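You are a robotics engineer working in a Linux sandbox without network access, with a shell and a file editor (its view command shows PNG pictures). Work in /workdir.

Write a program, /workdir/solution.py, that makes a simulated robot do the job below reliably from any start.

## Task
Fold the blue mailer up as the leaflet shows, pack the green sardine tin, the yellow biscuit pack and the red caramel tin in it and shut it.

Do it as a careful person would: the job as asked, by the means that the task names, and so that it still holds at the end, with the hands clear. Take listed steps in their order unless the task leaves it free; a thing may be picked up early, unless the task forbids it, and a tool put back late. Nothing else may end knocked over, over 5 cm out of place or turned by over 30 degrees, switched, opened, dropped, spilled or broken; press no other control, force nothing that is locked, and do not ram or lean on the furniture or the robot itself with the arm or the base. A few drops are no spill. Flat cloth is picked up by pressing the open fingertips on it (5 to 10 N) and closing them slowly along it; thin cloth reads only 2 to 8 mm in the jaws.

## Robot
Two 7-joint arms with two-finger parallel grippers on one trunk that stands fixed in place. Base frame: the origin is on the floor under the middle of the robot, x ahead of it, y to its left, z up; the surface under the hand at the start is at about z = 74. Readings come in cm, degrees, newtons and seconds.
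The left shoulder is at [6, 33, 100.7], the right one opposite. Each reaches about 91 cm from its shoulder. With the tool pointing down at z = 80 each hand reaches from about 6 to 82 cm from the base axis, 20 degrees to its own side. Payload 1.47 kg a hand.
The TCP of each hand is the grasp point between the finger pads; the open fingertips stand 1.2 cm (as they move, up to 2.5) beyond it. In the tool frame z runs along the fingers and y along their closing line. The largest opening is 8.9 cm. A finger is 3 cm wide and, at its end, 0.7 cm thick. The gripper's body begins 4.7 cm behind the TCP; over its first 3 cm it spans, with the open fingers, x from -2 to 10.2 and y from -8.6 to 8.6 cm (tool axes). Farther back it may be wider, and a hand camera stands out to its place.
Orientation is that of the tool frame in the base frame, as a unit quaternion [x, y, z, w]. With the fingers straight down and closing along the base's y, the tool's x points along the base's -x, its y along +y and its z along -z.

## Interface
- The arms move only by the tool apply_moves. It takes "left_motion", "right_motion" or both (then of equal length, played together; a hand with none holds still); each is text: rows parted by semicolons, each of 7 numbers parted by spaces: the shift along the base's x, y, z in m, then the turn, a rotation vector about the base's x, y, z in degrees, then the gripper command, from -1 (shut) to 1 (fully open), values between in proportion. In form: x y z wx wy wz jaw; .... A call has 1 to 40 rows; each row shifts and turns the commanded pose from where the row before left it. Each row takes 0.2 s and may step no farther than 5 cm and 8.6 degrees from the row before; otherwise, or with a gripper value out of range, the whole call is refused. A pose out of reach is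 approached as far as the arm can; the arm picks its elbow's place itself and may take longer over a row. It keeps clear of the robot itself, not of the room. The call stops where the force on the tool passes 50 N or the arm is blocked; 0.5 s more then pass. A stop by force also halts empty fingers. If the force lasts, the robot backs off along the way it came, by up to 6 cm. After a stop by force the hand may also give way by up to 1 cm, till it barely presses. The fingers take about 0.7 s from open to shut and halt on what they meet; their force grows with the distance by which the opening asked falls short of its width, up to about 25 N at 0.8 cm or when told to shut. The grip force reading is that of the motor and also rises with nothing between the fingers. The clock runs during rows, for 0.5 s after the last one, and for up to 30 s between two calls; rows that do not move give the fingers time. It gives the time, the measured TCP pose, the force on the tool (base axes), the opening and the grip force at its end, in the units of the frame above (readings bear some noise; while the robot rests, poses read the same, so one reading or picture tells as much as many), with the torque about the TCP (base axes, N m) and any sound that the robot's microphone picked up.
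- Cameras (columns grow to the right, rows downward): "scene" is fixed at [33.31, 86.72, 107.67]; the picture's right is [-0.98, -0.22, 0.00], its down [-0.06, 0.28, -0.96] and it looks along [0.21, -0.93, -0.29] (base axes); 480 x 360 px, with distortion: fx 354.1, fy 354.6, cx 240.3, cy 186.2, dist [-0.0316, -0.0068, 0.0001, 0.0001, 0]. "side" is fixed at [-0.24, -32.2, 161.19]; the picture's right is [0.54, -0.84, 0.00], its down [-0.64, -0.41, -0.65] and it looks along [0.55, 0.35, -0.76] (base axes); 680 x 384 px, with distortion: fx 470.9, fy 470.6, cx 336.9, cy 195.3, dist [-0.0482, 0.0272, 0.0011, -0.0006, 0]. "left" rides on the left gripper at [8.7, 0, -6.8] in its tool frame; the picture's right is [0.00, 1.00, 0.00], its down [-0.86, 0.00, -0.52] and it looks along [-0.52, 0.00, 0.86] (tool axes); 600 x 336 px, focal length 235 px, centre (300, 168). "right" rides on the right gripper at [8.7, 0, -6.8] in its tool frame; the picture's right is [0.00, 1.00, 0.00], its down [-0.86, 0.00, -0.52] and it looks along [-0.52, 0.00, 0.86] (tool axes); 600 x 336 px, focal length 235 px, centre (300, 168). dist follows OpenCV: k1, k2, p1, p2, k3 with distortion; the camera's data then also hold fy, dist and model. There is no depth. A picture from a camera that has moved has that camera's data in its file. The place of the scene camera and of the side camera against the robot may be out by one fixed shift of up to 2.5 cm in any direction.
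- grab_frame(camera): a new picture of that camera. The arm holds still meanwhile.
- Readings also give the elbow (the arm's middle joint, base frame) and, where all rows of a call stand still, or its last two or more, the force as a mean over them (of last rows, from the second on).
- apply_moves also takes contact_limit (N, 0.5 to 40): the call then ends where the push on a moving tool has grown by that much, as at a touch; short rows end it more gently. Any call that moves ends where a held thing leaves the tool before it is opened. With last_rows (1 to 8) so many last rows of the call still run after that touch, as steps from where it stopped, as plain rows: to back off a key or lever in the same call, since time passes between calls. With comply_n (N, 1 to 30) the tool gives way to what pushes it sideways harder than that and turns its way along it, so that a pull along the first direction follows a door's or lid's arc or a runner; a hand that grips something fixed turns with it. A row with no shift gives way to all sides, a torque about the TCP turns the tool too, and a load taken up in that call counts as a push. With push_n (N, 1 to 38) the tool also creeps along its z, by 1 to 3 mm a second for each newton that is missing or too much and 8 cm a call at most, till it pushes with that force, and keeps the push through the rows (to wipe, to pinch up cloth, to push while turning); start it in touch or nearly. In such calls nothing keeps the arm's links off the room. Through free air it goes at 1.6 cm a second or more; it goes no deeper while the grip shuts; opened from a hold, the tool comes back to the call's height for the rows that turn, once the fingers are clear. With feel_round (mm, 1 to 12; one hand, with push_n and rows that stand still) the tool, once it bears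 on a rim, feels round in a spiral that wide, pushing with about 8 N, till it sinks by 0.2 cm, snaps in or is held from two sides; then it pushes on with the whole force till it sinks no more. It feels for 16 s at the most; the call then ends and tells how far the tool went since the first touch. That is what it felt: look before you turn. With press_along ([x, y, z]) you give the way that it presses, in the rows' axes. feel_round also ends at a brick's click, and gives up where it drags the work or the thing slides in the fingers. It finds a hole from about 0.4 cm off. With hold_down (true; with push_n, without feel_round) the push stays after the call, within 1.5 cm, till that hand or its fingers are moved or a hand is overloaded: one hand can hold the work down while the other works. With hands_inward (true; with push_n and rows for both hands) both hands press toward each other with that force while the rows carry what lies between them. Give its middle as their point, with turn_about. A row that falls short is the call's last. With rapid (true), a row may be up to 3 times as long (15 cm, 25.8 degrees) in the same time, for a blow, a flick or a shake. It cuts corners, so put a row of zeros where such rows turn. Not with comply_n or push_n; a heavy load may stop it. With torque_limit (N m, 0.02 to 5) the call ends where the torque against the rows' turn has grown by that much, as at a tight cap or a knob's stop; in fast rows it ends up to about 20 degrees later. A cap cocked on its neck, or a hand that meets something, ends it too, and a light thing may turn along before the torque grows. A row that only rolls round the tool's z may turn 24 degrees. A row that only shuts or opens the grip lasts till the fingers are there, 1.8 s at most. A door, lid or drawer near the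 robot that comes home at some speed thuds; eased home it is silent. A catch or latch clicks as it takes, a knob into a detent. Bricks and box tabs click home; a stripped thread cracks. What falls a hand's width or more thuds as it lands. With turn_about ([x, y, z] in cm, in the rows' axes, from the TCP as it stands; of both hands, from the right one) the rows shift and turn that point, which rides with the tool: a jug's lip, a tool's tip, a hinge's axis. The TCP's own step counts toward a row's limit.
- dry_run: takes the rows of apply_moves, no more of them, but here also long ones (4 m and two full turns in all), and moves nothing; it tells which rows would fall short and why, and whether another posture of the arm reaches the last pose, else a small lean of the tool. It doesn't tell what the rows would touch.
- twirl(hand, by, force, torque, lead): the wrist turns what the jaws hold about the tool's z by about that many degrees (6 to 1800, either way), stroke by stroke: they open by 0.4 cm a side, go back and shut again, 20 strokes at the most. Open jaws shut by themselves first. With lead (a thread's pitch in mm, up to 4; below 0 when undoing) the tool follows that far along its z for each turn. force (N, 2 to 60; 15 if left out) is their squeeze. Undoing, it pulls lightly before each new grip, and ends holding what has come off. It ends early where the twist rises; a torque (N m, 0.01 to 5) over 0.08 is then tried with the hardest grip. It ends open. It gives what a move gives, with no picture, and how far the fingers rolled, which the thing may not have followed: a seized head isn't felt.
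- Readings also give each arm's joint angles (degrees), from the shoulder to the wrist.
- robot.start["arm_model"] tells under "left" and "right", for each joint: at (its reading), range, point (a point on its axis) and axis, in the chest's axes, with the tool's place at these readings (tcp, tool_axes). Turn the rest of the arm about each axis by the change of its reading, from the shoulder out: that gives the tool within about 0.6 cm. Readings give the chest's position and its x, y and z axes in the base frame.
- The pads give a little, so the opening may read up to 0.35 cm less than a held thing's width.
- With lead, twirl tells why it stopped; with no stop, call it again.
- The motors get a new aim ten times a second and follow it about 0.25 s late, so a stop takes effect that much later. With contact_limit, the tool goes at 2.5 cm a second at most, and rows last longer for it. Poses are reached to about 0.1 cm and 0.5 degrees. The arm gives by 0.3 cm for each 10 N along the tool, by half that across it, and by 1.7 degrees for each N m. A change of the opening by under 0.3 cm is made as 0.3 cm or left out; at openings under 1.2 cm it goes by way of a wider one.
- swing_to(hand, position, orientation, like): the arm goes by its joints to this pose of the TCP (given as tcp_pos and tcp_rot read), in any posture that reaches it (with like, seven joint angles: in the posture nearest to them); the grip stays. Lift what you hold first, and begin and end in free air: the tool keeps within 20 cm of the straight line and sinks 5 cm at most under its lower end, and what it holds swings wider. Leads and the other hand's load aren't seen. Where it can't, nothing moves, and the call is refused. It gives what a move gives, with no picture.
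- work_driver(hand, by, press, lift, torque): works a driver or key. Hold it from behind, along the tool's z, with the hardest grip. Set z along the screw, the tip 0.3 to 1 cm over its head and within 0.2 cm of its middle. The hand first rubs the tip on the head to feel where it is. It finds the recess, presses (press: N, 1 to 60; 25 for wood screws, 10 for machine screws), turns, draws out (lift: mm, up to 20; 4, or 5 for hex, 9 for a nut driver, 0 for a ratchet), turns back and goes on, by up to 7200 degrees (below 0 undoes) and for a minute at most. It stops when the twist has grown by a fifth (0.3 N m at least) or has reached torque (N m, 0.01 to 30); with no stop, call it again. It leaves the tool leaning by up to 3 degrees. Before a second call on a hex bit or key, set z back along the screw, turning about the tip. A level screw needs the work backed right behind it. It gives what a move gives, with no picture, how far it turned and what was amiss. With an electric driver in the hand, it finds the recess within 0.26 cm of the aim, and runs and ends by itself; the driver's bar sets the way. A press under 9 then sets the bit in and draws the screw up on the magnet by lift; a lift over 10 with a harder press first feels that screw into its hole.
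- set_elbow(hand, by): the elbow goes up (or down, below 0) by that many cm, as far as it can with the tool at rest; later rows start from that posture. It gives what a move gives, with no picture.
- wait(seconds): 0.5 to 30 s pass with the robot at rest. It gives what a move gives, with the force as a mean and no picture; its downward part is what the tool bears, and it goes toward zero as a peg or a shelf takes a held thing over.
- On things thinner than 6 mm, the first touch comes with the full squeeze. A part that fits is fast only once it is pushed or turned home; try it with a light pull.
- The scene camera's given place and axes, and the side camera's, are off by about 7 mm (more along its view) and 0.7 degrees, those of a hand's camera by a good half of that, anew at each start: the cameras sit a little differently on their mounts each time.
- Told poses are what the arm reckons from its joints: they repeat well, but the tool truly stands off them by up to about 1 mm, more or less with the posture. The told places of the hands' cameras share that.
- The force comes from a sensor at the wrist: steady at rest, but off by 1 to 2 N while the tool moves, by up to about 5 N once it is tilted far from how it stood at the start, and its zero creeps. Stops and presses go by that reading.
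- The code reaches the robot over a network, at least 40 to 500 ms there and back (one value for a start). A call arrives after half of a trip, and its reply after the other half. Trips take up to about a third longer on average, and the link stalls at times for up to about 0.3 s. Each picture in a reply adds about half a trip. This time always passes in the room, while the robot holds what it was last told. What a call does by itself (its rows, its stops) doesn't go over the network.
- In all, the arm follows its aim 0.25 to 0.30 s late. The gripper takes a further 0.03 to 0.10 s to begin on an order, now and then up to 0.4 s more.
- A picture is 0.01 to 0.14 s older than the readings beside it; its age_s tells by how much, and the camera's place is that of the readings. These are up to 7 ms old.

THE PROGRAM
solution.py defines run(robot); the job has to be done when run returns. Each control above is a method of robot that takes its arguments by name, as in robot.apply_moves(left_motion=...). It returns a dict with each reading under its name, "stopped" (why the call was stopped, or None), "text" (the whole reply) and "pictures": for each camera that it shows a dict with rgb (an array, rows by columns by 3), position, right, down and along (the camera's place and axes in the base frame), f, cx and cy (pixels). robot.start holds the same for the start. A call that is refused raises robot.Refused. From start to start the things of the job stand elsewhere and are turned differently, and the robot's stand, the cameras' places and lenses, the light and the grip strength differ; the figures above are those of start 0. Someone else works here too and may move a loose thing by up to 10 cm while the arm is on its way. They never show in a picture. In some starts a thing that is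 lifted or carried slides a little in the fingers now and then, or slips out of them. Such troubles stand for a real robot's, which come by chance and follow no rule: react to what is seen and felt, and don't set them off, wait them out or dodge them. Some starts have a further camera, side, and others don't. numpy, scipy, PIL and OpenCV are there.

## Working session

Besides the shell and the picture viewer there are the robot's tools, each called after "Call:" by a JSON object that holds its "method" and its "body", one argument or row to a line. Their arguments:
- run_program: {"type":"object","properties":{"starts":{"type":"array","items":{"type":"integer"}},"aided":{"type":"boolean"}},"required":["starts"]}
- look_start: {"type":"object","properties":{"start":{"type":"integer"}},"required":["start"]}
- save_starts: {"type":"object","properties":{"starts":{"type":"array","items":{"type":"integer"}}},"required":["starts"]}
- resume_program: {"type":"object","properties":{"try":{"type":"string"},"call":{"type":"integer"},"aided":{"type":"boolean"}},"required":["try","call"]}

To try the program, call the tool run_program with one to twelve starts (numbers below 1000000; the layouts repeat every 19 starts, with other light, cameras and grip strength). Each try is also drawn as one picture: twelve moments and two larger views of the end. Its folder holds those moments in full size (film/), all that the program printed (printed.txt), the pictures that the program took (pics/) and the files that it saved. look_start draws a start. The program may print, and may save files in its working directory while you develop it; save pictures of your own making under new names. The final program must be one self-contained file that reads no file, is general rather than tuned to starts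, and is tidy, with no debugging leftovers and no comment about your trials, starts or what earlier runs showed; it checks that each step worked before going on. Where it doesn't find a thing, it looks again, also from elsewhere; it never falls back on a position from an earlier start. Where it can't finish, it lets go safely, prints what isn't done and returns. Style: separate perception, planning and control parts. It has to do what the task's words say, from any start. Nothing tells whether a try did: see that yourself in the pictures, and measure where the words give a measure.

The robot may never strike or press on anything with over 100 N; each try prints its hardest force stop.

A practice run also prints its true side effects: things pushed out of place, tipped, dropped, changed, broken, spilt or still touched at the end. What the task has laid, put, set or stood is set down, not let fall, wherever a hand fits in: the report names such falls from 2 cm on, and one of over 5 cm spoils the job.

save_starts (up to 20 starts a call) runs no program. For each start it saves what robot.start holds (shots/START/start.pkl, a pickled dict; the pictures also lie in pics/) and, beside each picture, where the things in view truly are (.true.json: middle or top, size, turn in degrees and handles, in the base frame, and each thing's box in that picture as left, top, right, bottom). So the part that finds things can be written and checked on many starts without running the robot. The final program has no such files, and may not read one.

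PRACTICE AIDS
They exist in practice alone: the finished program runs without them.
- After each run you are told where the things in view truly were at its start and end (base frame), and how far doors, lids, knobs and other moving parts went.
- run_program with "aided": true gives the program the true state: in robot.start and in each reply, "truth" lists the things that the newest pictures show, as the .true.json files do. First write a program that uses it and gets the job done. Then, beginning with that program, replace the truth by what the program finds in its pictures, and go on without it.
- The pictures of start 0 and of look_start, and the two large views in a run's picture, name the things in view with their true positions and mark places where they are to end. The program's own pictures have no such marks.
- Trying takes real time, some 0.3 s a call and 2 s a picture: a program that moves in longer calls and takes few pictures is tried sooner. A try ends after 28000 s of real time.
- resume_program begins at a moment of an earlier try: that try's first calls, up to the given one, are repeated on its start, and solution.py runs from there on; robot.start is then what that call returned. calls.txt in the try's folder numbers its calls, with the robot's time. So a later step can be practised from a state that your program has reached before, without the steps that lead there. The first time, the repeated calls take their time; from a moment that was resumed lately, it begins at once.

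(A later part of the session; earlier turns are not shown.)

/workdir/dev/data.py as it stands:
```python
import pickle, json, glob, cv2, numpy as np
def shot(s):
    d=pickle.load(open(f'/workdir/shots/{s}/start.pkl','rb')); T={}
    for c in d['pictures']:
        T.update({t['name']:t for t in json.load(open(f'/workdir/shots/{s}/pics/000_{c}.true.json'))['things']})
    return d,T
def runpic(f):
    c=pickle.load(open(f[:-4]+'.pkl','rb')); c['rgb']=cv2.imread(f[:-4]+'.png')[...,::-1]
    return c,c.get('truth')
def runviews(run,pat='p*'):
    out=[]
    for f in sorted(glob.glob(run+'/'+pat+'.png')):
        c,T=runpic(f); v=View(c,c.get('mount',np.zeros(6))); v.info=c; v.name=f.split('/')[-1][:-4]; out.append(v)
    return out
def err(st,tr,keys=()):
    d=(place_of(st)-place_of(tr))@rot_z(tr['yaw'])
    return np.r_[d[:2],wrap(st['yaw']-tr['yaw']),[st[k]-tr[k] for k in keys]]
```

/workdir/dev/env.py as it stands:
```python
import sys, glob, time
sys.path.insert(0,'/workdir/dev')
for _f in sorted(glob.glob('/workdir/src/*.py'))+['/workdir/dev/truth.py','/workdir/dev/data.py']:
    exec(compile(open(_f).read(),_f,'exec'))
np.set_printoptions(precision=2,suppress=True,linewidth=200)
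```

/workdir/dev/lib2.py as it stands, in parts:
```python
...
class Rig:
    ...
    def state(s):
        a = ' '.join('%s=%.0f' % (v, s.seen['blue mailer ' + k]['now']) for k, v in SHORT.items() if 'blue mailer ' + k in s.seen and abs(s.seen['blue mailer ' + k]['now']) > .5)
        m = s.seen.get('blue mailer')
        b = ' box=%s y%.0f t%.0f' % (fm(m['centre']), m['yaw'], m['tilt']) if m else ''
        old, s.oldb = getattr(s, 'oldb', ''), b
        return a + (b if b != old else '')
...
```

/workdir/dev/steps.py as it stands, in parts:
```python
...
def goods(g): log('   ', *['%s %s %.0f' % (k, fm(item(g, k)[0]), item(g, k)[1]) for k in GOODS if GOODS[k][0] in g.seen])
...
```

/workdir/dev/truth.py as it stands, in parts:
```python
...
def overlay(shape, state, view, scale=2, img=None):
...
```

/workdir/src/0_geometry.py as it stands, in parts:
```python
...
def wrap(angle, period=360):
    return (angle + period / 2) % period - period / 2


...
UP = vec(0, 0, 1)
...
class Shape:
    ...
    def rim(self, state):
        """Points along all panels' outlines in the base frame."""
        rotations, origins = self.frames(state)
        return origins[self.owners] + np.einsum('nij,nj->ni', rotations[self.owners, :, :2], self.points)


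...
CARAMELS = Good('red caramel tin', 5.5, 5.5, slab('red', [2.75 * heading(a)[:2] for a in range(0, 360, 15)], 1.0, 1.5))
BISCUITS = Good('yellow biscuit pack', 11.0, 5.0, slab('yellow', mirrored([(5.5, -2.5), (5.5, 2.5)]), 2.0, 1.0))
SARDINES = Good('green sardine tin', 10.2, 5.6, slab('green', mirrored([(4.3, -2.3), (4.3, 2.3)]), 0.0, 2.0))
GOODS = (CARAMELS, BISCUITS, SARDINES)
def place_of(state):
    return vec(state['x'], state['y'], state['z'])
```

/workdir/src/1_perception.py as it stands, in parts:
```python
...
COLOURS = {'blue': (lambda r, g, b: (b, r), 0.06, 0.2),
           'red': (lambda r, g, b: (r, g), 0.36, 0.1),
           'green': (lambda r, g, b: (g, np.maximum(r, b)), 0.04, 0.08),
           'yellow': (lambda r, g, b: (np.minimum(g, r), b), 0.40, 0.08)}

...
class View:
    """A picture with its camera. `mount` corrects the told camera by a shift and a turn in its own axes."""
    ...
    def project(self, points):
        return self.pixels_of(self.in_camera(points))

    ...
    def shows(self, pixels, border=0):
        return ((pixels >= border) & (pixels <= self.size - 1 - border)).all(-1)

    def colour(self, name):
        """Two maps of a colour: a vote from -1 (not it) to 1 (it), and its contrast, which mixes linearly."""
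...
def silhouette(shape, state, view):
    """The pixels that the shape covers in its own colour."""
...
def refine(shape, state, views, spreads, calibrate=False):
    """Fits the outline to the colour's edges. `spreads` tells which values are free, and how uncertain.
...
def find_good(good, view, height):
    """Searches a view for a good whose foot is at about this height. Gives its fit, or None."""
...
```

View /workdir/pics/a.png

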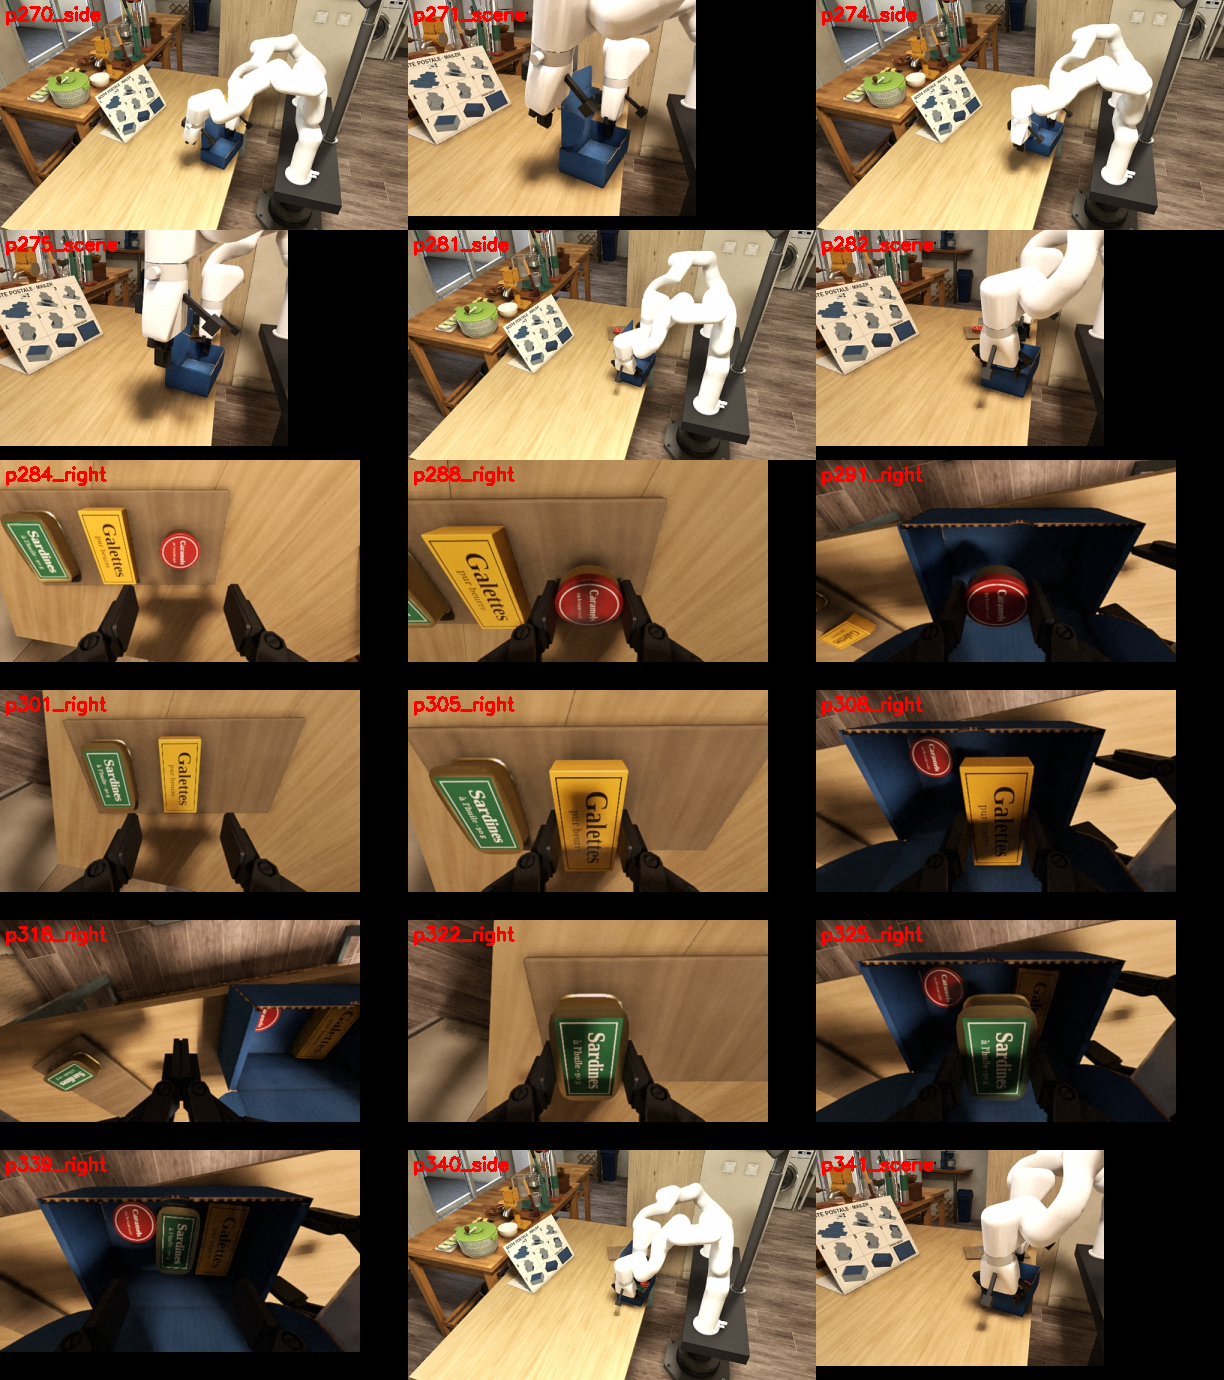

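```bash
cd /workdir; ls shots | tr '\n' ' '; python3 - <<'E'
exec(open('/workdir/dev/env.py').read())
for s in range(19):
    d,T=shot(s)
    print(s, *['%s %.0f,%.0f,%.0f'%(g.name[:1],*T[g.name]['centre'][:2],T[g.name]['yaw']) for g in GOODS if g.name in T], 'B %.0f,%.0f,%.0f'%(*T['goods board']['centre'][:2],T['goods board']['yaw']) if 'goods board' in T else '')
print(d['arm_model']['right']['range'])
print({k:v for k,v in T[SARDINES.name].items()})
E
```

```text
0 1 10 11 12 13 14 15 16 17 18 2 3 4 5 6 7 8 9 0 r 49,-23,23 y 53,-31,23 g 56,-40,23 B 53,-31,23
1 r 37,-12,99 y 46,-11,99 g 56,-10,99 B 46,-11,99
2 r 50,-22,-79 y 41,-24,-79 g 31,-26,-79 B 41,-24,-79
3 r 45,-26,64 y 53,-30,64 g 62,-34,64 B 53,-29,64
4 r 50,-32,-53 y 43,-37,-53 g 35,-43,-53 B 43,-37,-53
5 r 42,-15,31 y 47,-23,31 g 52,-31,31 B 47,-23,31
6 r 56,-18,-144 y 51,-11,-144 g 45,-3,-144 B 51,-11,-144
7 r 64,-15,-68 y 56,-18,-68 g 47,-22,-68 B 56,-18,-68
8 r 47,-34,138 y 53,-28,138 g 59,-21,138 B 53,-28,138
9 r 50,-38,127 y 58,-32,127 g 65,-26,127 B 58,-32,127
10 r 35,-31,176 y 35,-22,176 g 36,-12,176 
11 r 51,-35,-140 y 45,-28,-140 g 39,-20,-140 B 46,-28,-140
12 r 51,-9,-6 y 50,-18,-6 g 49,-28,-6 B 50,-18,-6
13 r 39,-35,120 y 47,-31,120 g 55,-26,120 B 46,-31,120
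14 r 55,-20,-101 y 45,-18,-101 g 36,-16,-101 B 46,-18,-101
15 r 50,-18,-103 y 41,-16,-103 g 32,-13,-103 B 42,-16,-103
16 r 46,-41,114 y 54,-37,114 g 63,-33,114 B 54,-37,114
17 r 55,-22,-113 y 46,-18,-113 g 38,-14,-113 B 47,-18,-113
18 r 55,-22,-135 y 48,-15,-135 g 42,-8,-135 
[[-175.0, 175.0], [-116.0, 118.0], [-175.0, 175.0], [-3.0, 181.0], [-175.0, 175.0], [-95.0, 178.0], [-175.0, 175.0]]
{'name': 'green sardine tin', 'centre': [41.5, -8.1, 76.0], 'size': [10.2, 5.6, 2.0], 'yaw': -135.0, 'tilt': 0, 'foot_top_z': [75.0, 77.0], 'box': [375, 272, 404, 325]}
```

```bash
cd /workdir; ls -d runs/05[0-6]*; sed -n '/^def run/,$p' runs/053*/solution.py | head -70; grep -nE "side|push|lower|touch|^    [a-z]{3} " runs/053*/log.txt | sed 's/  */ /g; s/| F=.*box=/| box=/; s/| F=.*//' | cut -c1-150 | tail -42
```

```text
runs/050_start7
runs/051_start7
runs/052_start7
runs/053_start7
runs/054_start7
runs/055_start7
runs/056_start7
def run(robot):
    try: main(robot)
    except Halt: log('HALT')

class Rig:
    def __init__(s, robot, n=0):
        s.robot = robot; s.last = robot.start; s.n = n; s.T = {}; s.lenient = False; s.stale = set(HANDS)
        s.cmd = {h: s.pose(h) for h in HANDS}
        s.w = {h: s.last[h + '_grip_width'] for h in HANDS}
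        s.note(robot.start)
        st = robot.start if 'arm_model' in robot.start else pickle.load(open('/workdir/shots/0/start.pkl', 'rb'))
        s.arm = {h: ArmModel(st, h) for h in HANDS}
        s.frame()
    def note(s, r):
        s.seen = {t['name']: t for t in r.get('truth', [])}
        s.T.update(s.seen)
    def frame(s):
        P, Q = [], []
        for n, q in (('back wall', (0, 6.65)), ('front wall', (0, -6.65)), ('right outer wall', (10.82, 0)), ('left outer wall', (-10.82, 0))):
            if 'blue mailer ' + n in s.seen: P.append(s.seen['blue mailer ' + n]['pivot'][:2]); Q.append(q)
        m = s.seen.get('blue mailer')
        if m: P.append(m['centre'][:2]); Q.append((0, 0))
        if not P: log('  no frame'); s.O = getattr(s, 'O', V(*s.T['blue mailer']['centre'][:2], 74.) if 'blue mailer' in s.T else V(40, 10, 74)); s.B = getattr(s, 'B', rz(-90)); return
        p = np.array(P) @ [1, 1j]; q = np.array(Q) @ [1, 1j]
        e = ((p - p.mean()) * np.conj(q - q.mean())).sum()
        for n, sg in (('back wall', 1), ('front wall', -1), ('right outer wall', 1j), ('left outer wall', -1j)):
            if 'blue mailer ' + n in s.seen: e += 30 * sg * (np.array(s.seen['blue mailer ' + n]['axis'][:2]) @ [1, 1j])
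        if m: e += 30 * np.exp(1j * np.radians(m['yaw']))
        e /= abs(e); o = p.mean() - e * q.mean()
        s.O = V(o.real, o.imag, 74.0); s.B = rz(np.degrees(np.angle(e)))
    def pose(s, h):
        return np.array(s.last[h + '_tcp_pos'], float), Rot.from_quat(s.last[h + '_tcp_rot']).as_matrix()
    def state(s):
        a = ' '.join('%s=%.0f' % (v, s.seen['blue mailer ' + k]['now']) for k, v in SHORT.items() if 'blue mailer ' + k in s.seen and abs(s.seen['blue mailer ' + k]['now']) > .5)
        m = s.seen.get('blue mailer')
        b = ' box=%s y%.0f t%.0f' % (fm(m['centre']), m['yaw'], m['tilt']) if m else ''
        old, s.oldb = getattr(s, 'oldb', ''), b
        return a + (b if b != old else '')
    def report(s, tag, hands):
        t = ''
        for h in hands:
            p, R = s.pose(h)
            t += ' %s:%s e%s f%s' % (h[0], fm(s.tip(h), 1), fm(s.B.T @ (p - s.cmd[h][0]), 2), fm(s.B.T @ s.last[h + '_force'], 1))
        for h in HANDS:
            if h not in hands and np.linalg.norm(s.last[h + '_force']) > 2: t += ' %s:f%s' % (h[0], fm(s.B.T @ s.last[h + '_force'], 0))
        extra = [l for l in s.last['text'].split('\n') if not any(l.startswith(k) for k in ('clock', 'left_', 'right_', 'chest', 'left joints', 'right joints', 'truth', 'stops so far'))]
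        if tag.startswith('touch'): extra = [l for l in extra if 'as much as was asked' not in l]
        if tag.endswith('^') and not extra: return
        log('#%d %s t=%.0f%s | %s %s' % (s.n, tag, s.last['clock'], t, s.state(), extra or ''))
    def tcp(s, tip, R, w, pt=(0, 0, 0)):
        "box-frame fingertip pose -> base TCP pose"
        R = s.B @ R
        return s.O + s.B @ np.asarray(tip, float) - R @ (V(0, 0, tipz(w)) + pt), R, w
    def rows(s, h, way, step, turn):
        out = []; p0, R0 = s.cmd[h]
        for (p, R, w), n in zip(way, step):
            rv = Rot.from_matrix(R @ R0.T).as_rotvec(degrees=True)
            out += [' '.join('%.6f' % v for v in [*((p - p0) / n / 100), *(rv / n), np.clip(w / 8.87 * 2 - 1, -1, 1)])] * n
            p0, R0 = p, R
        return out
    def play(s, tag='', step=3.0, turn=8.0, hold=0, **kw):
        ways = {h: kw.pop(h) for h in HANDS if h in kw}
        ways = {h: (w if isinstance(w, list) else [w]) for h, w in ways.items()}
        m = max(len(w) for w in ways.values())
        ways = {h: w + [w[-1]] * (m - len(w) + hold) for h, w in ways.items()}
        ns = np.ones(m + hold, int)
        for h, way in ways.items():
            p0, R0 = s.cmd[h]
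            for i, (p, R, w) in enumerate(way):
                ns[i] = max(ns[i], np.ceil(np.linalg.norm(p - p0) / step - 1e-6), np.ceil(np.degrees(Rot.from_matrix(R @ R0.T).magnitude()) / turn - 1e-6))
4:#277 touch t=547 l:(-11.9,.0,7.4) e(-.15,.05,.93) f(.2,-1.4,4.7) r:f(1,1,2) | B=89 rfe=90 lbe=90 rbe=90 lo=90 lt=79 li=100 ro=90 rt=79 ri=101 lw=89 
8: car (29.0,25.8,2.0) 32 bis (34.0,18.0,2.0) 32 sar (39.1,9.9,2.0) 32
12:#292 lower t=575 r:(2.3,-1.6,2.1) e(-.01,-.07,-.00) f(.2,.3,-.4) l:f(-0,-2,14) | box=(44.1,18.1,74.1) y-100 t0 
13:#293 touch t=577 r:(2.3,-1.6,.6) e(.00,-.08,.06) f(.0,.5,.2) l:f(-0,-2,14) 
15: car (2.2,-1.4,1.3) 90 bis (34.0,18.0,2.0) 32 sar (39.1,9.9,2.0) 32
16:#297 touch t=585 r:(.9,-1.5,2.1) e(-.10,-.07,.64) f(.1,.5,.8) l:f(-0,-2,14) 
19: car (6.4,-2.5,1.3) 90 bis (34.0,18.0,2.0) 32 sar (39.1,9.9,2.0) 32
23:#309 lower t=612 r:(-2.0,.4,2.2) e(.02,.11,.10) f(.6,.6,-.1) l:f(-0,-2,15) 
24:#310 touch t=614 r:(-2.1,.4,1.4) e(-.06,.08,.85) f(.1,.5,.2) l:f(-1,-2,14) 
26: car (6.4,-2.5,1.3) 90 bis (-2.1,.3,1.3) 90 sar (39.1,9.9,2.0) 32
27:#314 touch t=622 r:(-.4,.4,2.1) e(.06,.05,.63) f(.2,.3,.5) l:f(-0,-2,14) 
30: car (6.3,-2.5,1.3) 90 bis (-5.3,.6,1.3) 85 sar (39.1,9.9,2.0) 32
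36:#326 lower t=648 r:(-.1,.5,2.5) e(-.05,-.04,.45) f(.1,.4,-1.2) 
37:#327 touch t=649 r:(-.1,.5,2.5) e(-.10,-.01,1.90) f(.4,.5,.5) 
39: car (6.8,-2.6,1.3) 90 bis (-4.8,.7,1.3) 85 sar (.5,.6,2.3) 85
40:#331 touch t=657 r:(-3.1,.7,2.1) e(.06,.00,.61) f(.5,.5,1.5) 
43: car (6.7,-2.6,1.3) 90 bis (-5.4,.7,1.3) 84 sar (.6,.6,1.3) 85
44:#335 touch t=664 r:(5.5,-2.6,2.2) e(.04,-.00,.66) f(.0,.3,.8) 
47: car (5.7,-2.5,1.3) 90 bis (-5.4,.7,1.3) 84 sar (.5,.6,1.3) 84
49: car (5.7,-2.5,1.3) 90 bis (-5.4,.7,1.3) 84 sar (.5,.6,1.3) 84
```

```bash
cd /workdir; for r in 054 055 056; do echo "== $r"; sed -n '/^def main/,/^def run/p' runs/$r*/solution.py | head -32 | cut -c1-230; done;  sed 's/  */ /g; s/| [FB]=.*box=/| box=/; s/| [FB]=.*//' runs/055*/log.txt | cut -c1-130 | head -40
```

```text
== 054
def main(robot):
    g = Rig(robot, 341); g.see()
    log(g.last['right_joint angles'], g.last['left_joint angles'])
    g.play('off^', left=[g.shift('left', (-2, 0, 0)), g.shift('left', (-2, 0, 6))])
    g.see()
    press_rim(g, 'left', -1)
    g.see()
    fold_tuck(g, 'right', 1); g.see()
    g.swing('right', g.G((24, 0, 24), 270)); 
    fold_wing(g, 'right', 1, 178); g.see()
    shut(g)
== 055
def main(robot):
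    g = Rig(robot, 367); g.see()
    g.play('off', left=[g.shift('left', (-.3, 0, 1.5)), g.shift('left', (-5, 0, 8))])
    g.see()
    g.swing('right', g.G((22, 0, 16), 0, 0, 18))
    press_rim(g, 'right', 1, 20)
    g.see()
    shut(g)
== 056
def main(robot):
    g = Rig(robot, 367); g.see()
    g.play('off', left=[g.shift('left', (-.3, 0, 1.5)), g.shift('left', (-5, -5, 8))])
    g.see()
    g.play('go^', left=[g.G((-14, -9, 14), 180, w=5), g.G((-6, -6.9, 10), 180, w=5), g.G((-6, -6.9, 4.6), 180, w=5)])
    g.play('pinch', hold=2, left=[g.G((-6, -6.65, 4.6), 180, w=2.5), g.G((-6, -6.65, 4.6), 180, w=0)]); bear(g, 'left')
    g.see()
    h, m = 'right', 1
    for top, hold in ((176, 0), (186, 0), (186, 20)):
        arc = [wing_pose(g, m, al, 4.8) for al in np.linspace(70, top, 10)]
        g.play('in^', right=wing_pose(g, m, 70, 4.8, 2))
        g.play('wing', step=1.2, right=arc)
        if hold: robot.wait(seconds=hold); g.n += 1
        g.play('out', step=1.5, right=arc[-2:1:-2] + [wing_pose(g, m, 85, 4.5, 2), wing_pose(g, m, 70, 4.5, 8, dz=6)]); g.pic('right')
    robot.wait(seconds=30); g.n += 1; g.pic('right'); log(g.state())
    let_go(g, 'left', 14); park(g, 'right'); g.see()
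    shut(g)
#369 = F=90 B=89 rbe=90 lo=90 lt=78 li=101 ro=90 rt=78 ri=102 L=-2 T=59 lw=93 box=(46.7,17.0,74.1) y-89 t0 (46.68,17.00,74.00)
#370 off t=728 l:(-16.6,-.4,14.3) e(.07,-.78,-1.05) f(.6,-.0,-.1) 
#372 = F=90 B=89 rbe=90 lo=90 lt=78 li=101 ro=90 rt=78 ri=102 L=-1 lw=89 (46.70,17.00,74.00)
#373 swing r [20, 2, 8, 125, 22, 47, 103] 
#375 touch t=740 r:(11.5,.1,7.4) e(-.02,.09,.73) f(.0,.4,.9) | box=(46.7,17.2,74.1) y-89 t0 
#376 bear t=742 r:(11.3,.2,7.4) e(-.24,.13,-.17) f(4.4,-6.2,19.9) | box=(46.8,17.2,74.1) y-89 t0 
#378 = F=90 B=89 rbe=90 lo=90 lt=78 li=101 ro=90 rt=78 ri=102 lw=89 (46.84,17.24,74.00)
#380 over t=748 l:(-1.4,8.0,24.1) e(.08,-.03,.00) f(.9,.1,-.6) r:f(4,-6,20) 
#381 shut t=749 l:(-1.5,5.5,22.0) e(.03,-.06,.08) f(.2,.7,.5) r:f(3,-5,19) 
 F=90 B=89 rfe=90 rbe=90 ro=90 rt=78 ri=102 L=2 T=74 lw=89 rw=82 6.1
#383 shut t=752 l:(-1.5,3.2,19.6) e(-.00,-.03,.19) f(-.1,.9,2.7) r:f(3,-5,19) 
 F=90 B=90 rfe=90 rbe=90 ro=90 rt=78 ri=102 L=7 T=97 lw=89 rw=83 5.7
#385 shut t=754 l:(-1.5,.4,17.0) e(-.00,.39,.99) f(-.5,5.0,12.1) r:f(5,-11,20) 
 F=90 B=91 rfe=90 rbe=90 ro=90 rt=78 ri=102 L=23 T=106 lw=89 rw=87 4.4
#387 shut t=758 l:(-1.4,-.5,15.1) e(.12,1.25,2.32) f(-3.2,13.4,26.6) r:f(6,-15,19) | box=(46.9,17.3,74.1) y-88 t0 
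 F=90 rfe=90 rbe=90 lt=78 ro=90 rt=78 ri=102 L=29 T=113 lw=89 rw=88 4.5
#389 shut t=760 l:(-1.2,-.6,13.9) e(.29,1.71,3.11) f(-3.8,17.6,36.3) r:f(7,-16,18) 
 F=90 rfe=90 rbe=90 lt=78 ro=90 rt=78 ri=102 L=31 T=118 lw=89 rw=88 5.1
#391 shut t=763 l:(-1.1,-.9,13.3) e(.36,1.88,3.39) f(-5.1,19.1,39.5) r:f(7,-17,19) 
 F=90 rfe=90 rbe=90 lt=78 ro=90 rt=78 ri=102 L=31 T=107 lw=89 rw=88 6.1
#393 free t=766 l:(-1.2,-1.6,14.1) e(.29,2.73,3.83) f(-.9,5.8,3.0) r:f(2,-6,21) | box=(46.5,17.3,74.1) y-85 t0 ['stopped in row 3 
#394 home t=769 l:(-1.1,-2.3,13.4) e(.39,2.25,3.85) f(-1.1,.4,2.6) r:f(1,0,4) | box=(45.9,17.4,74.1) y-85 t0 ['stopped in row 11 (
#395 home t=772 l:(-1.0,-2.2,13.0) e(.43,2.42,4.16) f(-.2,.3,3.4) r:f(-0,1,4) | box=(45.7,17.4,74.2) y-84 t0 ['stopped in row 11 (
#396 home t=775 l:(-1.0,-2.4,12.9) e(.45,2.34,4.70) f(-.7,.0,3.6) | box=(45.6,17.4,74.1) y-85 t0 ['stopped in row 10 (left hand): 
#397 home t=778 l:(-1.0,-2.4,12.9) e(.48,2.37,5.04) f(-.6,-.8,3.6) r:f(0,1,2) | box=(45.6,17.4,74.1) y-84 t0 ['stopped in row 10 (
#398 home t=781 l:(-1.0,-2.3,12.8) e(.47,2.45,5.17) f(.2,-.6,3.3) r:f(-0,1,2) | box=(45.7,17.4,74.1) y-85 t0 ['stopped in row 10 (
#400 = F=90 B=90 rfe=90 rbe=90 lt=78 ro=90 rt=77 ri=102 L=30 T=79 lw=89 rw=87 box=(45.8,17.4,74.1) y-85 t0 (45.78,17.39,74.00)
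#401 off t=784 l:(-.9,-1.4,17.5) e(.04,-.15,-.26) f(.4,.1,-.6) r:f(-0,1,3) | box=(45.3,17.6,74.1) y-83 t0 
#403 = B=91 rfe=90 rbe=90 lt=78 ro=90 rt=77 ri=102 L=17 T=68 lw=89 rw=82 (45.30,17.58,74.00)
```

Call:
{"method": "save_starts", "body": {
  "starts": [19,20,21,22,23,24,25,26,27,28,29,30,31,32,33,34,35,36,37,38]
}}

```text
shots/19: start.pkl, pics/000_scene.true.json, pics/000_right.true.json, pics/000_left.true.json, pics/000_side.true.json
shots/20: start.pkl, pics/000_scene.true.json, pics/000_right.true.json, pics/000_left.true.json, pics/000_side.true.json
shots/21: start.pkl, pics/000_scene.true.json, pics/000_right.true.json, pics/000_left.true.json, pics/000_side.true.json
shots/22: start.pkl, pics/000_scene.true.json, pics/000_right.true.json, pics/000_left.true.json, pics/000_side.true.json
shots/23: start.pkl, pics/000_scene.true.json, pics/000_right.true.json, pics/000_left.true.json, pics/000_side.true.json
shots/24: start.pkl, pics/000_scene.true.json, pics/000_right.true.json, pics/000_left.true.json, pics/000_side.true.json
shots/25: start.pkl, pics/000_scene.true.json, pics/000_right.true.json, pics/000_left.true.json, pics/000_side.true.json
shots/26: start.pkl, pics/000_scene.true.json, pics/000_right.true.json, pics/000_left.true.json, pics/000_side.true.json
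shots/27: start.pkl, pics/000_scene.true.json, pics/000_right.true.json, pics/000_left.true.json, pics/000_side.true.json
shots/28: start.pkl, pics/000_scene.true.json, pics/000_right.true.json, pics/000_left.true.json, pics/000_side.true.json
shots/29: start.pkl, pics/000_scene.true.json, pics/000_right.true.json, pics/000_left.true.json, pics/000_side.true.json
shots/30: start.pkl, pics/000_scene.true.json, pics/000_right.true.json, pics/000_left.true.json, pics/000_side.true.json
shots/31: start.pkl, pics/000_scene.true.json, pics/000_right.true.json, pics/000_left.true.json, pics/000_side.true.json
shots/32: start.pkl, pics/000_scene.true.json, pics/000_right.true.json, pics/000_left.true.json, pics/000_side.true.json
shots/33: start.pkl, pics/000_scene.true.json, pics/000_right.true.json, pics/000_left.true.json, pics/000_side.true.json
shots/34: start.pkl, pics/000_scene.true.json, pics/000_right.true.json, pics/000_left.true.json, pics/000_side.true.json
shots/35: start.pkl, pics/000_scene.true.json, pics/000_right.true.json, pics/000_left.true.json, pics/000_side.true.json
shots/36: start.pkl, pics/000_scene.true.json, pics/000_right.true.json, pics/000_left.true.json, pics/000_side.true.json
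shots/37: start.pkl, pics/000_scene.true.json, pics/000_right.true.json, pics/000_left.true.json, pics/000_side.true.json
shots/38: start.pkl, pics/000_scene.true.json, pics/000_right.true.json, pics/000_left.true.json, pics/000_side.true.json
```

```bash
cd /workdir; cat > dev/goods.py <<'E'
exec(open('/workdir/dev/env.py').read())
def gstate(t): return dict(x=t['centre'][0],y=t['centre'][1],z=t['centre'][2]-1,yaw=t['yaw'])
def cases():
    for s in range(39):
        d,T=shot(s)
        for c in ('right','left'):
            if c in d['pictures']:
                names=[t['name'] for t in json.load(open(f'/workdir/shots/{s}/pics/000_{c}.true.json'))['things']]
                yield f's{s}{c[0]}', View(d['pictures'][c]), T, names
E
python3 - <<'E'
exec(open('/workdir/dev/goods.py').read())
for name,v,T,names in cases():
    if name[-1]!='r': continue
    out=''
    for g in GOODS:
        if g.name not in names: out+=' | -'; continue
        m=silhouette(g.shape,gstate(T[g.name]),v)
        if m.sum()<100: out+=' | small'; continue
        ch,und,sure=COLOURS[g.shape.colour]; more,less=ch(*cv2.split(v.rgb)); r=(more-less)/(more+less+12)
        inn=cv2.erode(m,np.ones((5,5)))>0; ring=(cv2.dilate(m,np.ones((41,41)))>0)&~(cv2.dilate(m,np.ones((13,13)))>0)
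        if not inn.any(): continue
        far=~(cv2.dilate(m,np.ones((13,13)))>0)
        out+=' | %.2f %.2f  o %.2f %.2f'%(*np.percentile(r[inn],(30,75)),np.percentile(r[ring],70),np.percentile(r[far],90))
    print(name,out)
E
```

```text
s0r  | 0.27 0.55  o 0.14 0.17 | 0.45 0.47  o 0.23 0.26 | 0.07 0.18  o -0.12 -0.08
s1r  | small | 0.49 0.54  o 0.18 0.24 | 0.09 0.23  o -0.11 -0.07
s2r  | 0.29 0.50  o 0.14 0.17 | 0.54 0.56  o 0.21 0.25 | 0.04 0.21  o -0.14 -0.09
s3r  | 0.30 0.56  o 0.14 0.16 | 0.49 0.54  o 0.22 0.23 | 0.07 0.19  o -0.13 -0.08
s4r  | 0.28 0.51  o 0.12 0.15 | 0.46 0.53  o 0.17 0.23 | 0.05 0.20  o -0.10 -0.07
s5r  | 0.29 0.52  o 0.12 0.15 | 0.51 0.54  o 0.21 0.23 | 0.10 0.20  o -0.11 -0.05
s6r  | 0.34 0.57  o 0.14 0.19 | 0.51 0.57  o 0.21 0.25 | 0.04 0.22  o -0.13 -0.09
s7r  | 0.33 0.52  o 0.15 0.18 | 0.55 0.60  o 0.25 0.25 | 0.04 0.19  o -0.16 -0.10
s8r  | 0.33 0.53  o 0.14 0.16 | 0.47 0.52  o 0.21 0.24 | 0.06 0.25  o -0.12 -0.08
s9r  | 0.28 0.58  o 0.13 0.14 | 0.50 0.53  o 0.20 0.22 | 0.04 0.18  o -0.10 -0.07
s10r  | 0.35 0.64  o 0.18 0.22 | 0.52 0.58  o 0.21 0.27 | 0.03 0.16  o -0.17 -0.09
s11r  | 0.44 0.63  o 0.17 0.19 | 0.42 0.50  o 0.23 0.24 | small
s12r  | 0.35 0.54  o 0.16 0.15 | 0.41 0.46  o 0.21 0.21 | 0.03 0.22  o -0.12 -0.07
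s13r  | 0.27 0.53  o 0.13 0.15 | 0.51 0.54  o 0.21 0.23 | 0.06 0.17  o -0.12 -0.08
s14r  | 0.30 0.53  o 0.12 0.14 | 0.52 0.57  o 0.20 0.23 | 0.08 0.22  o -0.10 -0.07
s15r  | 0.27 0.44  o 0.11 0.12 | 0.49 0.52  o 0.17 0.22 | 0.04 0.07  o -0.08 -0.06
s16r  | 0.30 0.55  o 0.10 0.12 | 0.45 0.51  o 0.18 0.20 | 0.07 0.18  o -0.09 -0.05
s17r  | 0.30 0.41  o 0.16 0.16 | 0.45 0.48  o 0.23 0.25 | 0.06 0.24  o -0.13 -0.07
s18r  | 0.28 0.49  o 0.14 0.16 | 0.52 0.56  o 0.22 0.24 | 0.06 0.19  o -0.12 -0.07
s19r  | 0.30 0.60  o 0.14 0.15 | 0.48 0.55  o 0.21 0.23 | 0.07 0.19  o -0.11 -0.07
s20r  | 0.30 0.55  o 0.13 0.15 | 0.48 0.54  o 0.20 0.22 | 0.06 0.19  o -0.12 -0.07
s21r  | 0.32 0.53  o 0.14 0.15 | 0.52 0.56  o 0.20 0.23 | 0.05 0.23  o -0.13 -0.08
s22r  | 0.32 0.60  o 0.16 0.19 | 0.54 0.59  o 0.24 0.25 | 0.07 0.17  o -0.15 -0.11
s23r  | 0.40 0.63  o 0.17 0.19 | 0.45 0.51  o 0.21 0.24 | 0.07 0.18  o -0.14 -0.10
s24r  | 0.35 0.57  o 0.17 0.17 | 0.46 0.52  o 0.23 0.25 | 0.07 0.23  o -0.15 -0.08
s25r  | 0.28 0.49  o 0.12 0.14 | 0.50 0.55  o 0.21 0.24 | 0.11 0.22  o -0.11 -0.06
s26r  | 0.31 0.47  o 0.12 0.14 | 0.52 0.56  o 0.22 0.23 | 0.09 0.20  o -0.13 -0.05
s27r  | 0.32 0.60  o 0.18 0.22 | 0.54 0.57  o 0.21 0.27 | 0.03 0.16  o -0.15 -0.12
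s28r  | 0.29 0.50  o 0.12 0.14 | 0.52 0.56  o 0.22 0.22 | 0.07 0.16  o -0.09 -0.07
s29r  | 0.31 0.58  o 0.12 0.17 | 0.47 0.54  o 0.20 0.25 | 0.06 0.21  o -0.12 -0.07
s30r  | 0.28 0.46  o 0.14 0.14 | 0.28 0.36  o 0.24 0.24 | 0.08 0.23  o -0.10 -0.05
s31r  | 0.37 0.60  o 0.18 0.17 | 0.49 0.52  o 0.21 0.22 | 0.03 0.22  o -0.13 -0.09
s32r  | 0.28 0.55  o 0.15 0.17 | 0.52 0.56  o 0.24 0.26 | 0.01 0.13  o -0.15 -0.09
s33r  | 0.33 0.62  o 0.13 0.16 | 0.49 0.54  o 0.19 0.23 | small
s34r  | 0.27 0.45  o 0.12 0.12 | 0.51 0.55  o 0.21 0.22 | 0.06 0.19  o -0.10 -0.04
s35r  | 0.27 0.52  o 0.14 0.17 | 0.46 0.53  o 0.21 0.25 | 0.07 0.16  o -0.12 -0.08
s36r  | 0.34 0.49  o 0.14 0.15 | 0.47 0.52  o 0.22 0.23 | 0.08 0.22  o -0.12 -0.07
s37r  | 0.36 0.60  o 0.12 0.14 | 0.49 0.55  o 0.23 0.23 | 0.10 0.21  o -0.11 -0.07
s38r  | 0.31 0.51  o 0.14 0.15 | 0.53 0.56  o 0.19 0.23 | 0.06 0.18  o -0.11 -0.09
```

```bash
cd /workdir; sed -i "s/'red': (lambda r, g, b: (r, g), 0.36, 0.1)/'red': (lambda r, g, b: (r, g), 0.33, 0.1)/; s/np.maximum(r, b)), 0.04, 0.08)/np.maximum(r, b)), 0.02, 0.07)/; s/(np.minimum(g, r), b), 0.40, 0.08)/(np.minimum(g, r), b), 0.38, 0.08)/" src/1_perception.py; cat >> dev/goods.py <<'E'
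def gerr(g,fit,t):
    st=fit.state; return '%5.2f %5.2f %5.2f %4.0f s%.2f n%2d'%(st['x']-t['centre'][0],st['y']-t['centre'][1],st['z']+1-t['centre'][2],0 if g is CARAMELS else wrap(st['yaw']-t['yaw'],180),fit.share,fit.support)
E
python3 - <<'E'
exec(open('/workdir/dev/goods.py').read())
bad=0;n=0
for name,v,T,names in cases():
    out='';flag=False
    for g in GOODS:
        fit=find_good(g,v,75)
        if g.name not in names:
            out+=' | '+('-' if fit is None else 'FALSE %.0f %.0f s%.2f n%d'%(fit.state['x'],fit.state['y'],fit.share,fit.support)); flag|=fit is not None; continue
        t=T[g.name]; full=v.shows(v.project(g.shape.rim(gstate(t)))).all()
        n+=1
        if fit is None: out+=' | MISS'+('' if full else ' (cut)'); flag|=full; continue
        e=np.linalg.norm(place_of(fit.state)[:2]-t['centre'][:2]); flag|=e>1.2
        out+=' | '+gerr(g,fit,t)+('' if full else ' cut')
    if flag: print(name,out)
print(n)
for v in runviews('runs/053_start7','p*right'):
    T=v.info['truth']; out=''
    for g in GOODS:
        t=T[g.name]; fit=find_good(g,v,t['centre'][2]-1)
        out+=' | '+('MISS' if fit is None else gerr(g,fit,t))
    print(v.name,out)
E
```

```text
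s0r  | MISS | -0.24  0.14 -0.64    0 s1.00 n46 | -0.32  0.22 -0.41    1 s0.97 n37
s3l  | MISS (cut) |  0.37 -1.04  0.03    1 s1.00 n23 cut |  0.91 -1.57 -0.15    0 s0.95 n19 cut
s4r  | MISS | -0.71  0.25  0.35   -0 s0.98 n45 | -0.86  0.49  0.00    0 s1.00 n13 cut
s8l  | MISS (cut) |  0.33 -0.82 -0.08   -1 s1.00 n30 |  1.02 -1.36 -0.56   -2 s0.87 n33
s12l  | -0.16 -0.89  0.06    0 s0.50 n12 | -0.23 -1.07 -0.04   -1 s0.98 n45 | -0.42 -1.70 -0.01   -0 s0.82 n 9 cut
s13l  | MISS (cut) | -0.28 -0.63 -0.01   -1 s1.00 n21 cut |  0.36 -1.35 -0.54   -0 s0.97 n37
s17l  |  0.70 -2.06 -0.27    0 s0.71 n17 |  0.12 -0.71  0.60   -1 s0.89 n41 |  0.03 -1.06  0.23   -2 s0.70 n26
s21l  |  0.76 -1.18 -0.03    0 s0.67 n16 |  0.61 -0.57  0.30    3 s0.93 n26 cut | MISS (cut)
s22l  |  0.91 -0.78 -0.13    0 s0.68 n13 |  0.91 -0.57 -0.14    1 s1.00 n36 cut |  1.07 -0.55  0.03   -0 s0.97 n37
s23l  |  0.26 -0.71 -0.11    0 s0.58 n14 |  0.30 -1.19 -0.75    0 s1.00 n46 | MISS (cut)
s28l  |  1.15 -0.55 -0.04    0 s0.82 n 9 cut |  1.03 -0.21 -0.19    2 s0.80 n37 |  1.60 -0.60 -0.54   -1 s0.84 n32
s30r  |  0.21 -0.33 -0.20    0 s0.50 n12 | MISS |  0.27 -0.34 -0.26   -0 s1.00 n38
s33l  | MISS (cut) | -3.01  3.17 -0.08  -85 s0.67 n10 cut | MISS (cut)
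s34l  |  0.11 -0.40  0.03    0 s0.50 n12 |  0.46 -1.18 -1.01    0 s1.00 n39 cut |  0.15 -0.15  0.00   -0 s1.00 n14 cut
s36l  | -0.89  1.17 -0.15    0 s0.50 n12 | -0.36  0.76 -0.80   -2 s0.89 n41 | -0.20  0.56 -0.64   -1 s0.66 n25
s37l  | MISS (cut) |  3.65 -0.74 -0.03   81 s0.57 n13 cut |  2.81 -0.40 -0.00   89 s0.58 n11 cut
234
p284_right  |  0.06 -0.22 -0.54    0 s1.00 n24 | -0.03 -0.29 -0.65    1 s0.96 n44 | -0.11 -0.31 -0.55    0 s0.82 n31
p288_right  |  0.15 -0.44 -0.63    0 s0.46 n11 | -0.04 -0.35 -0.61    0 s0.96 n44 | MISS
p291_right  |  0.46  0.04 -0.71    0 s0.67 n16 |  0.90 -0.53 -0.97    1 s1.00 n46 | MISS
p301_right  | MISS |  0.03 -0.09 -0.35    1 s1.00 n46 | -0.05 -0.25 -0.62    0 s1.00 n38
p305_right  | MISS |  0.09 -0.22 -0.60   -0 s0.63 n29 | -0.26 -0.54 -0.81    1 s0.82 n31
p308_right  |  0.25 -0.14 -0.70    0 s0.96 n23 |  0.26  0.03 -0.73    0 s0.76 n35 | MISS
p318_right  | MISS | MISS | MISSTraceback (most recent call last):
  File "<stdin>", line 19, in <module>
KeyError: 'yellow biscuit pack'
```

```bash
cd /workdir; cat >> dev/goods.py <<'E'
def crop(g,v,st,half=60,scale=3):
    img=overlay(g.shape,st,v,scale); c=np.int32(v.project(place_of(st)[None]+2*UP)[0]*scale); h=half*scale
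    img=cv2.copyMakeBorder(img,h,h,h,h,0); c=np.clip(c,0,v.size.astype(int)*scale)
    a=img[c[1]:c[1]+2*h,c[0]:c[0]+2*h]
    m=cv2.resize(np.uint8(127+127*v.colour(g.shape.colour)[0]),None,fx=scale,fy=scale); m=cv2.copyMakeBorder(m,h,h,h,h,0)[c[1]:c[1]+2*h,c[0]:c[0]+2*h]
    return cv2.resize(np.vstack([a,cv2.cvtColor(m,cv2.COLOR_GRAY2BGR)]),(240,480),interpolation=cv2.INTER_AREA)
E
python3 - <<'E'
exec(open('/workdir/dev/goods.py').read())
C={n:(v,T) for n,v,T,_ in cases() if n in('s0r','s4r','s30r')}
ims=[]
for n,g in (('s0r',CARAMELS),('s4r',CARAMELS),('s30r',BISCUITS)):
    v,T=C[n]; st=refine(g.shape,gstate(T[g.name]),[v],dict(x=2,y=2,z=.5,yaw=10)).state; ims.append(crop(g,v,st,30 if g is CARAMELS else 60))
V={v.name:v for v in runviews('runs/053_start7','p*right')}
for n,g in (('p288_right',CARAMELS),('p339_right',BISCUITS),('p339_right',SARDINES)):
    v=V[n]; T=v.info['truth']; st=refine(g.shape,gstate(T[g.name]),[v],dict(x=2,y=2,z=.5,yaw=10)).state; ims.append(crop(g,v,st,80))
cv2.imwrite('pics/a.png',np.hstack(ims))
E
```

```text
(no output)
```

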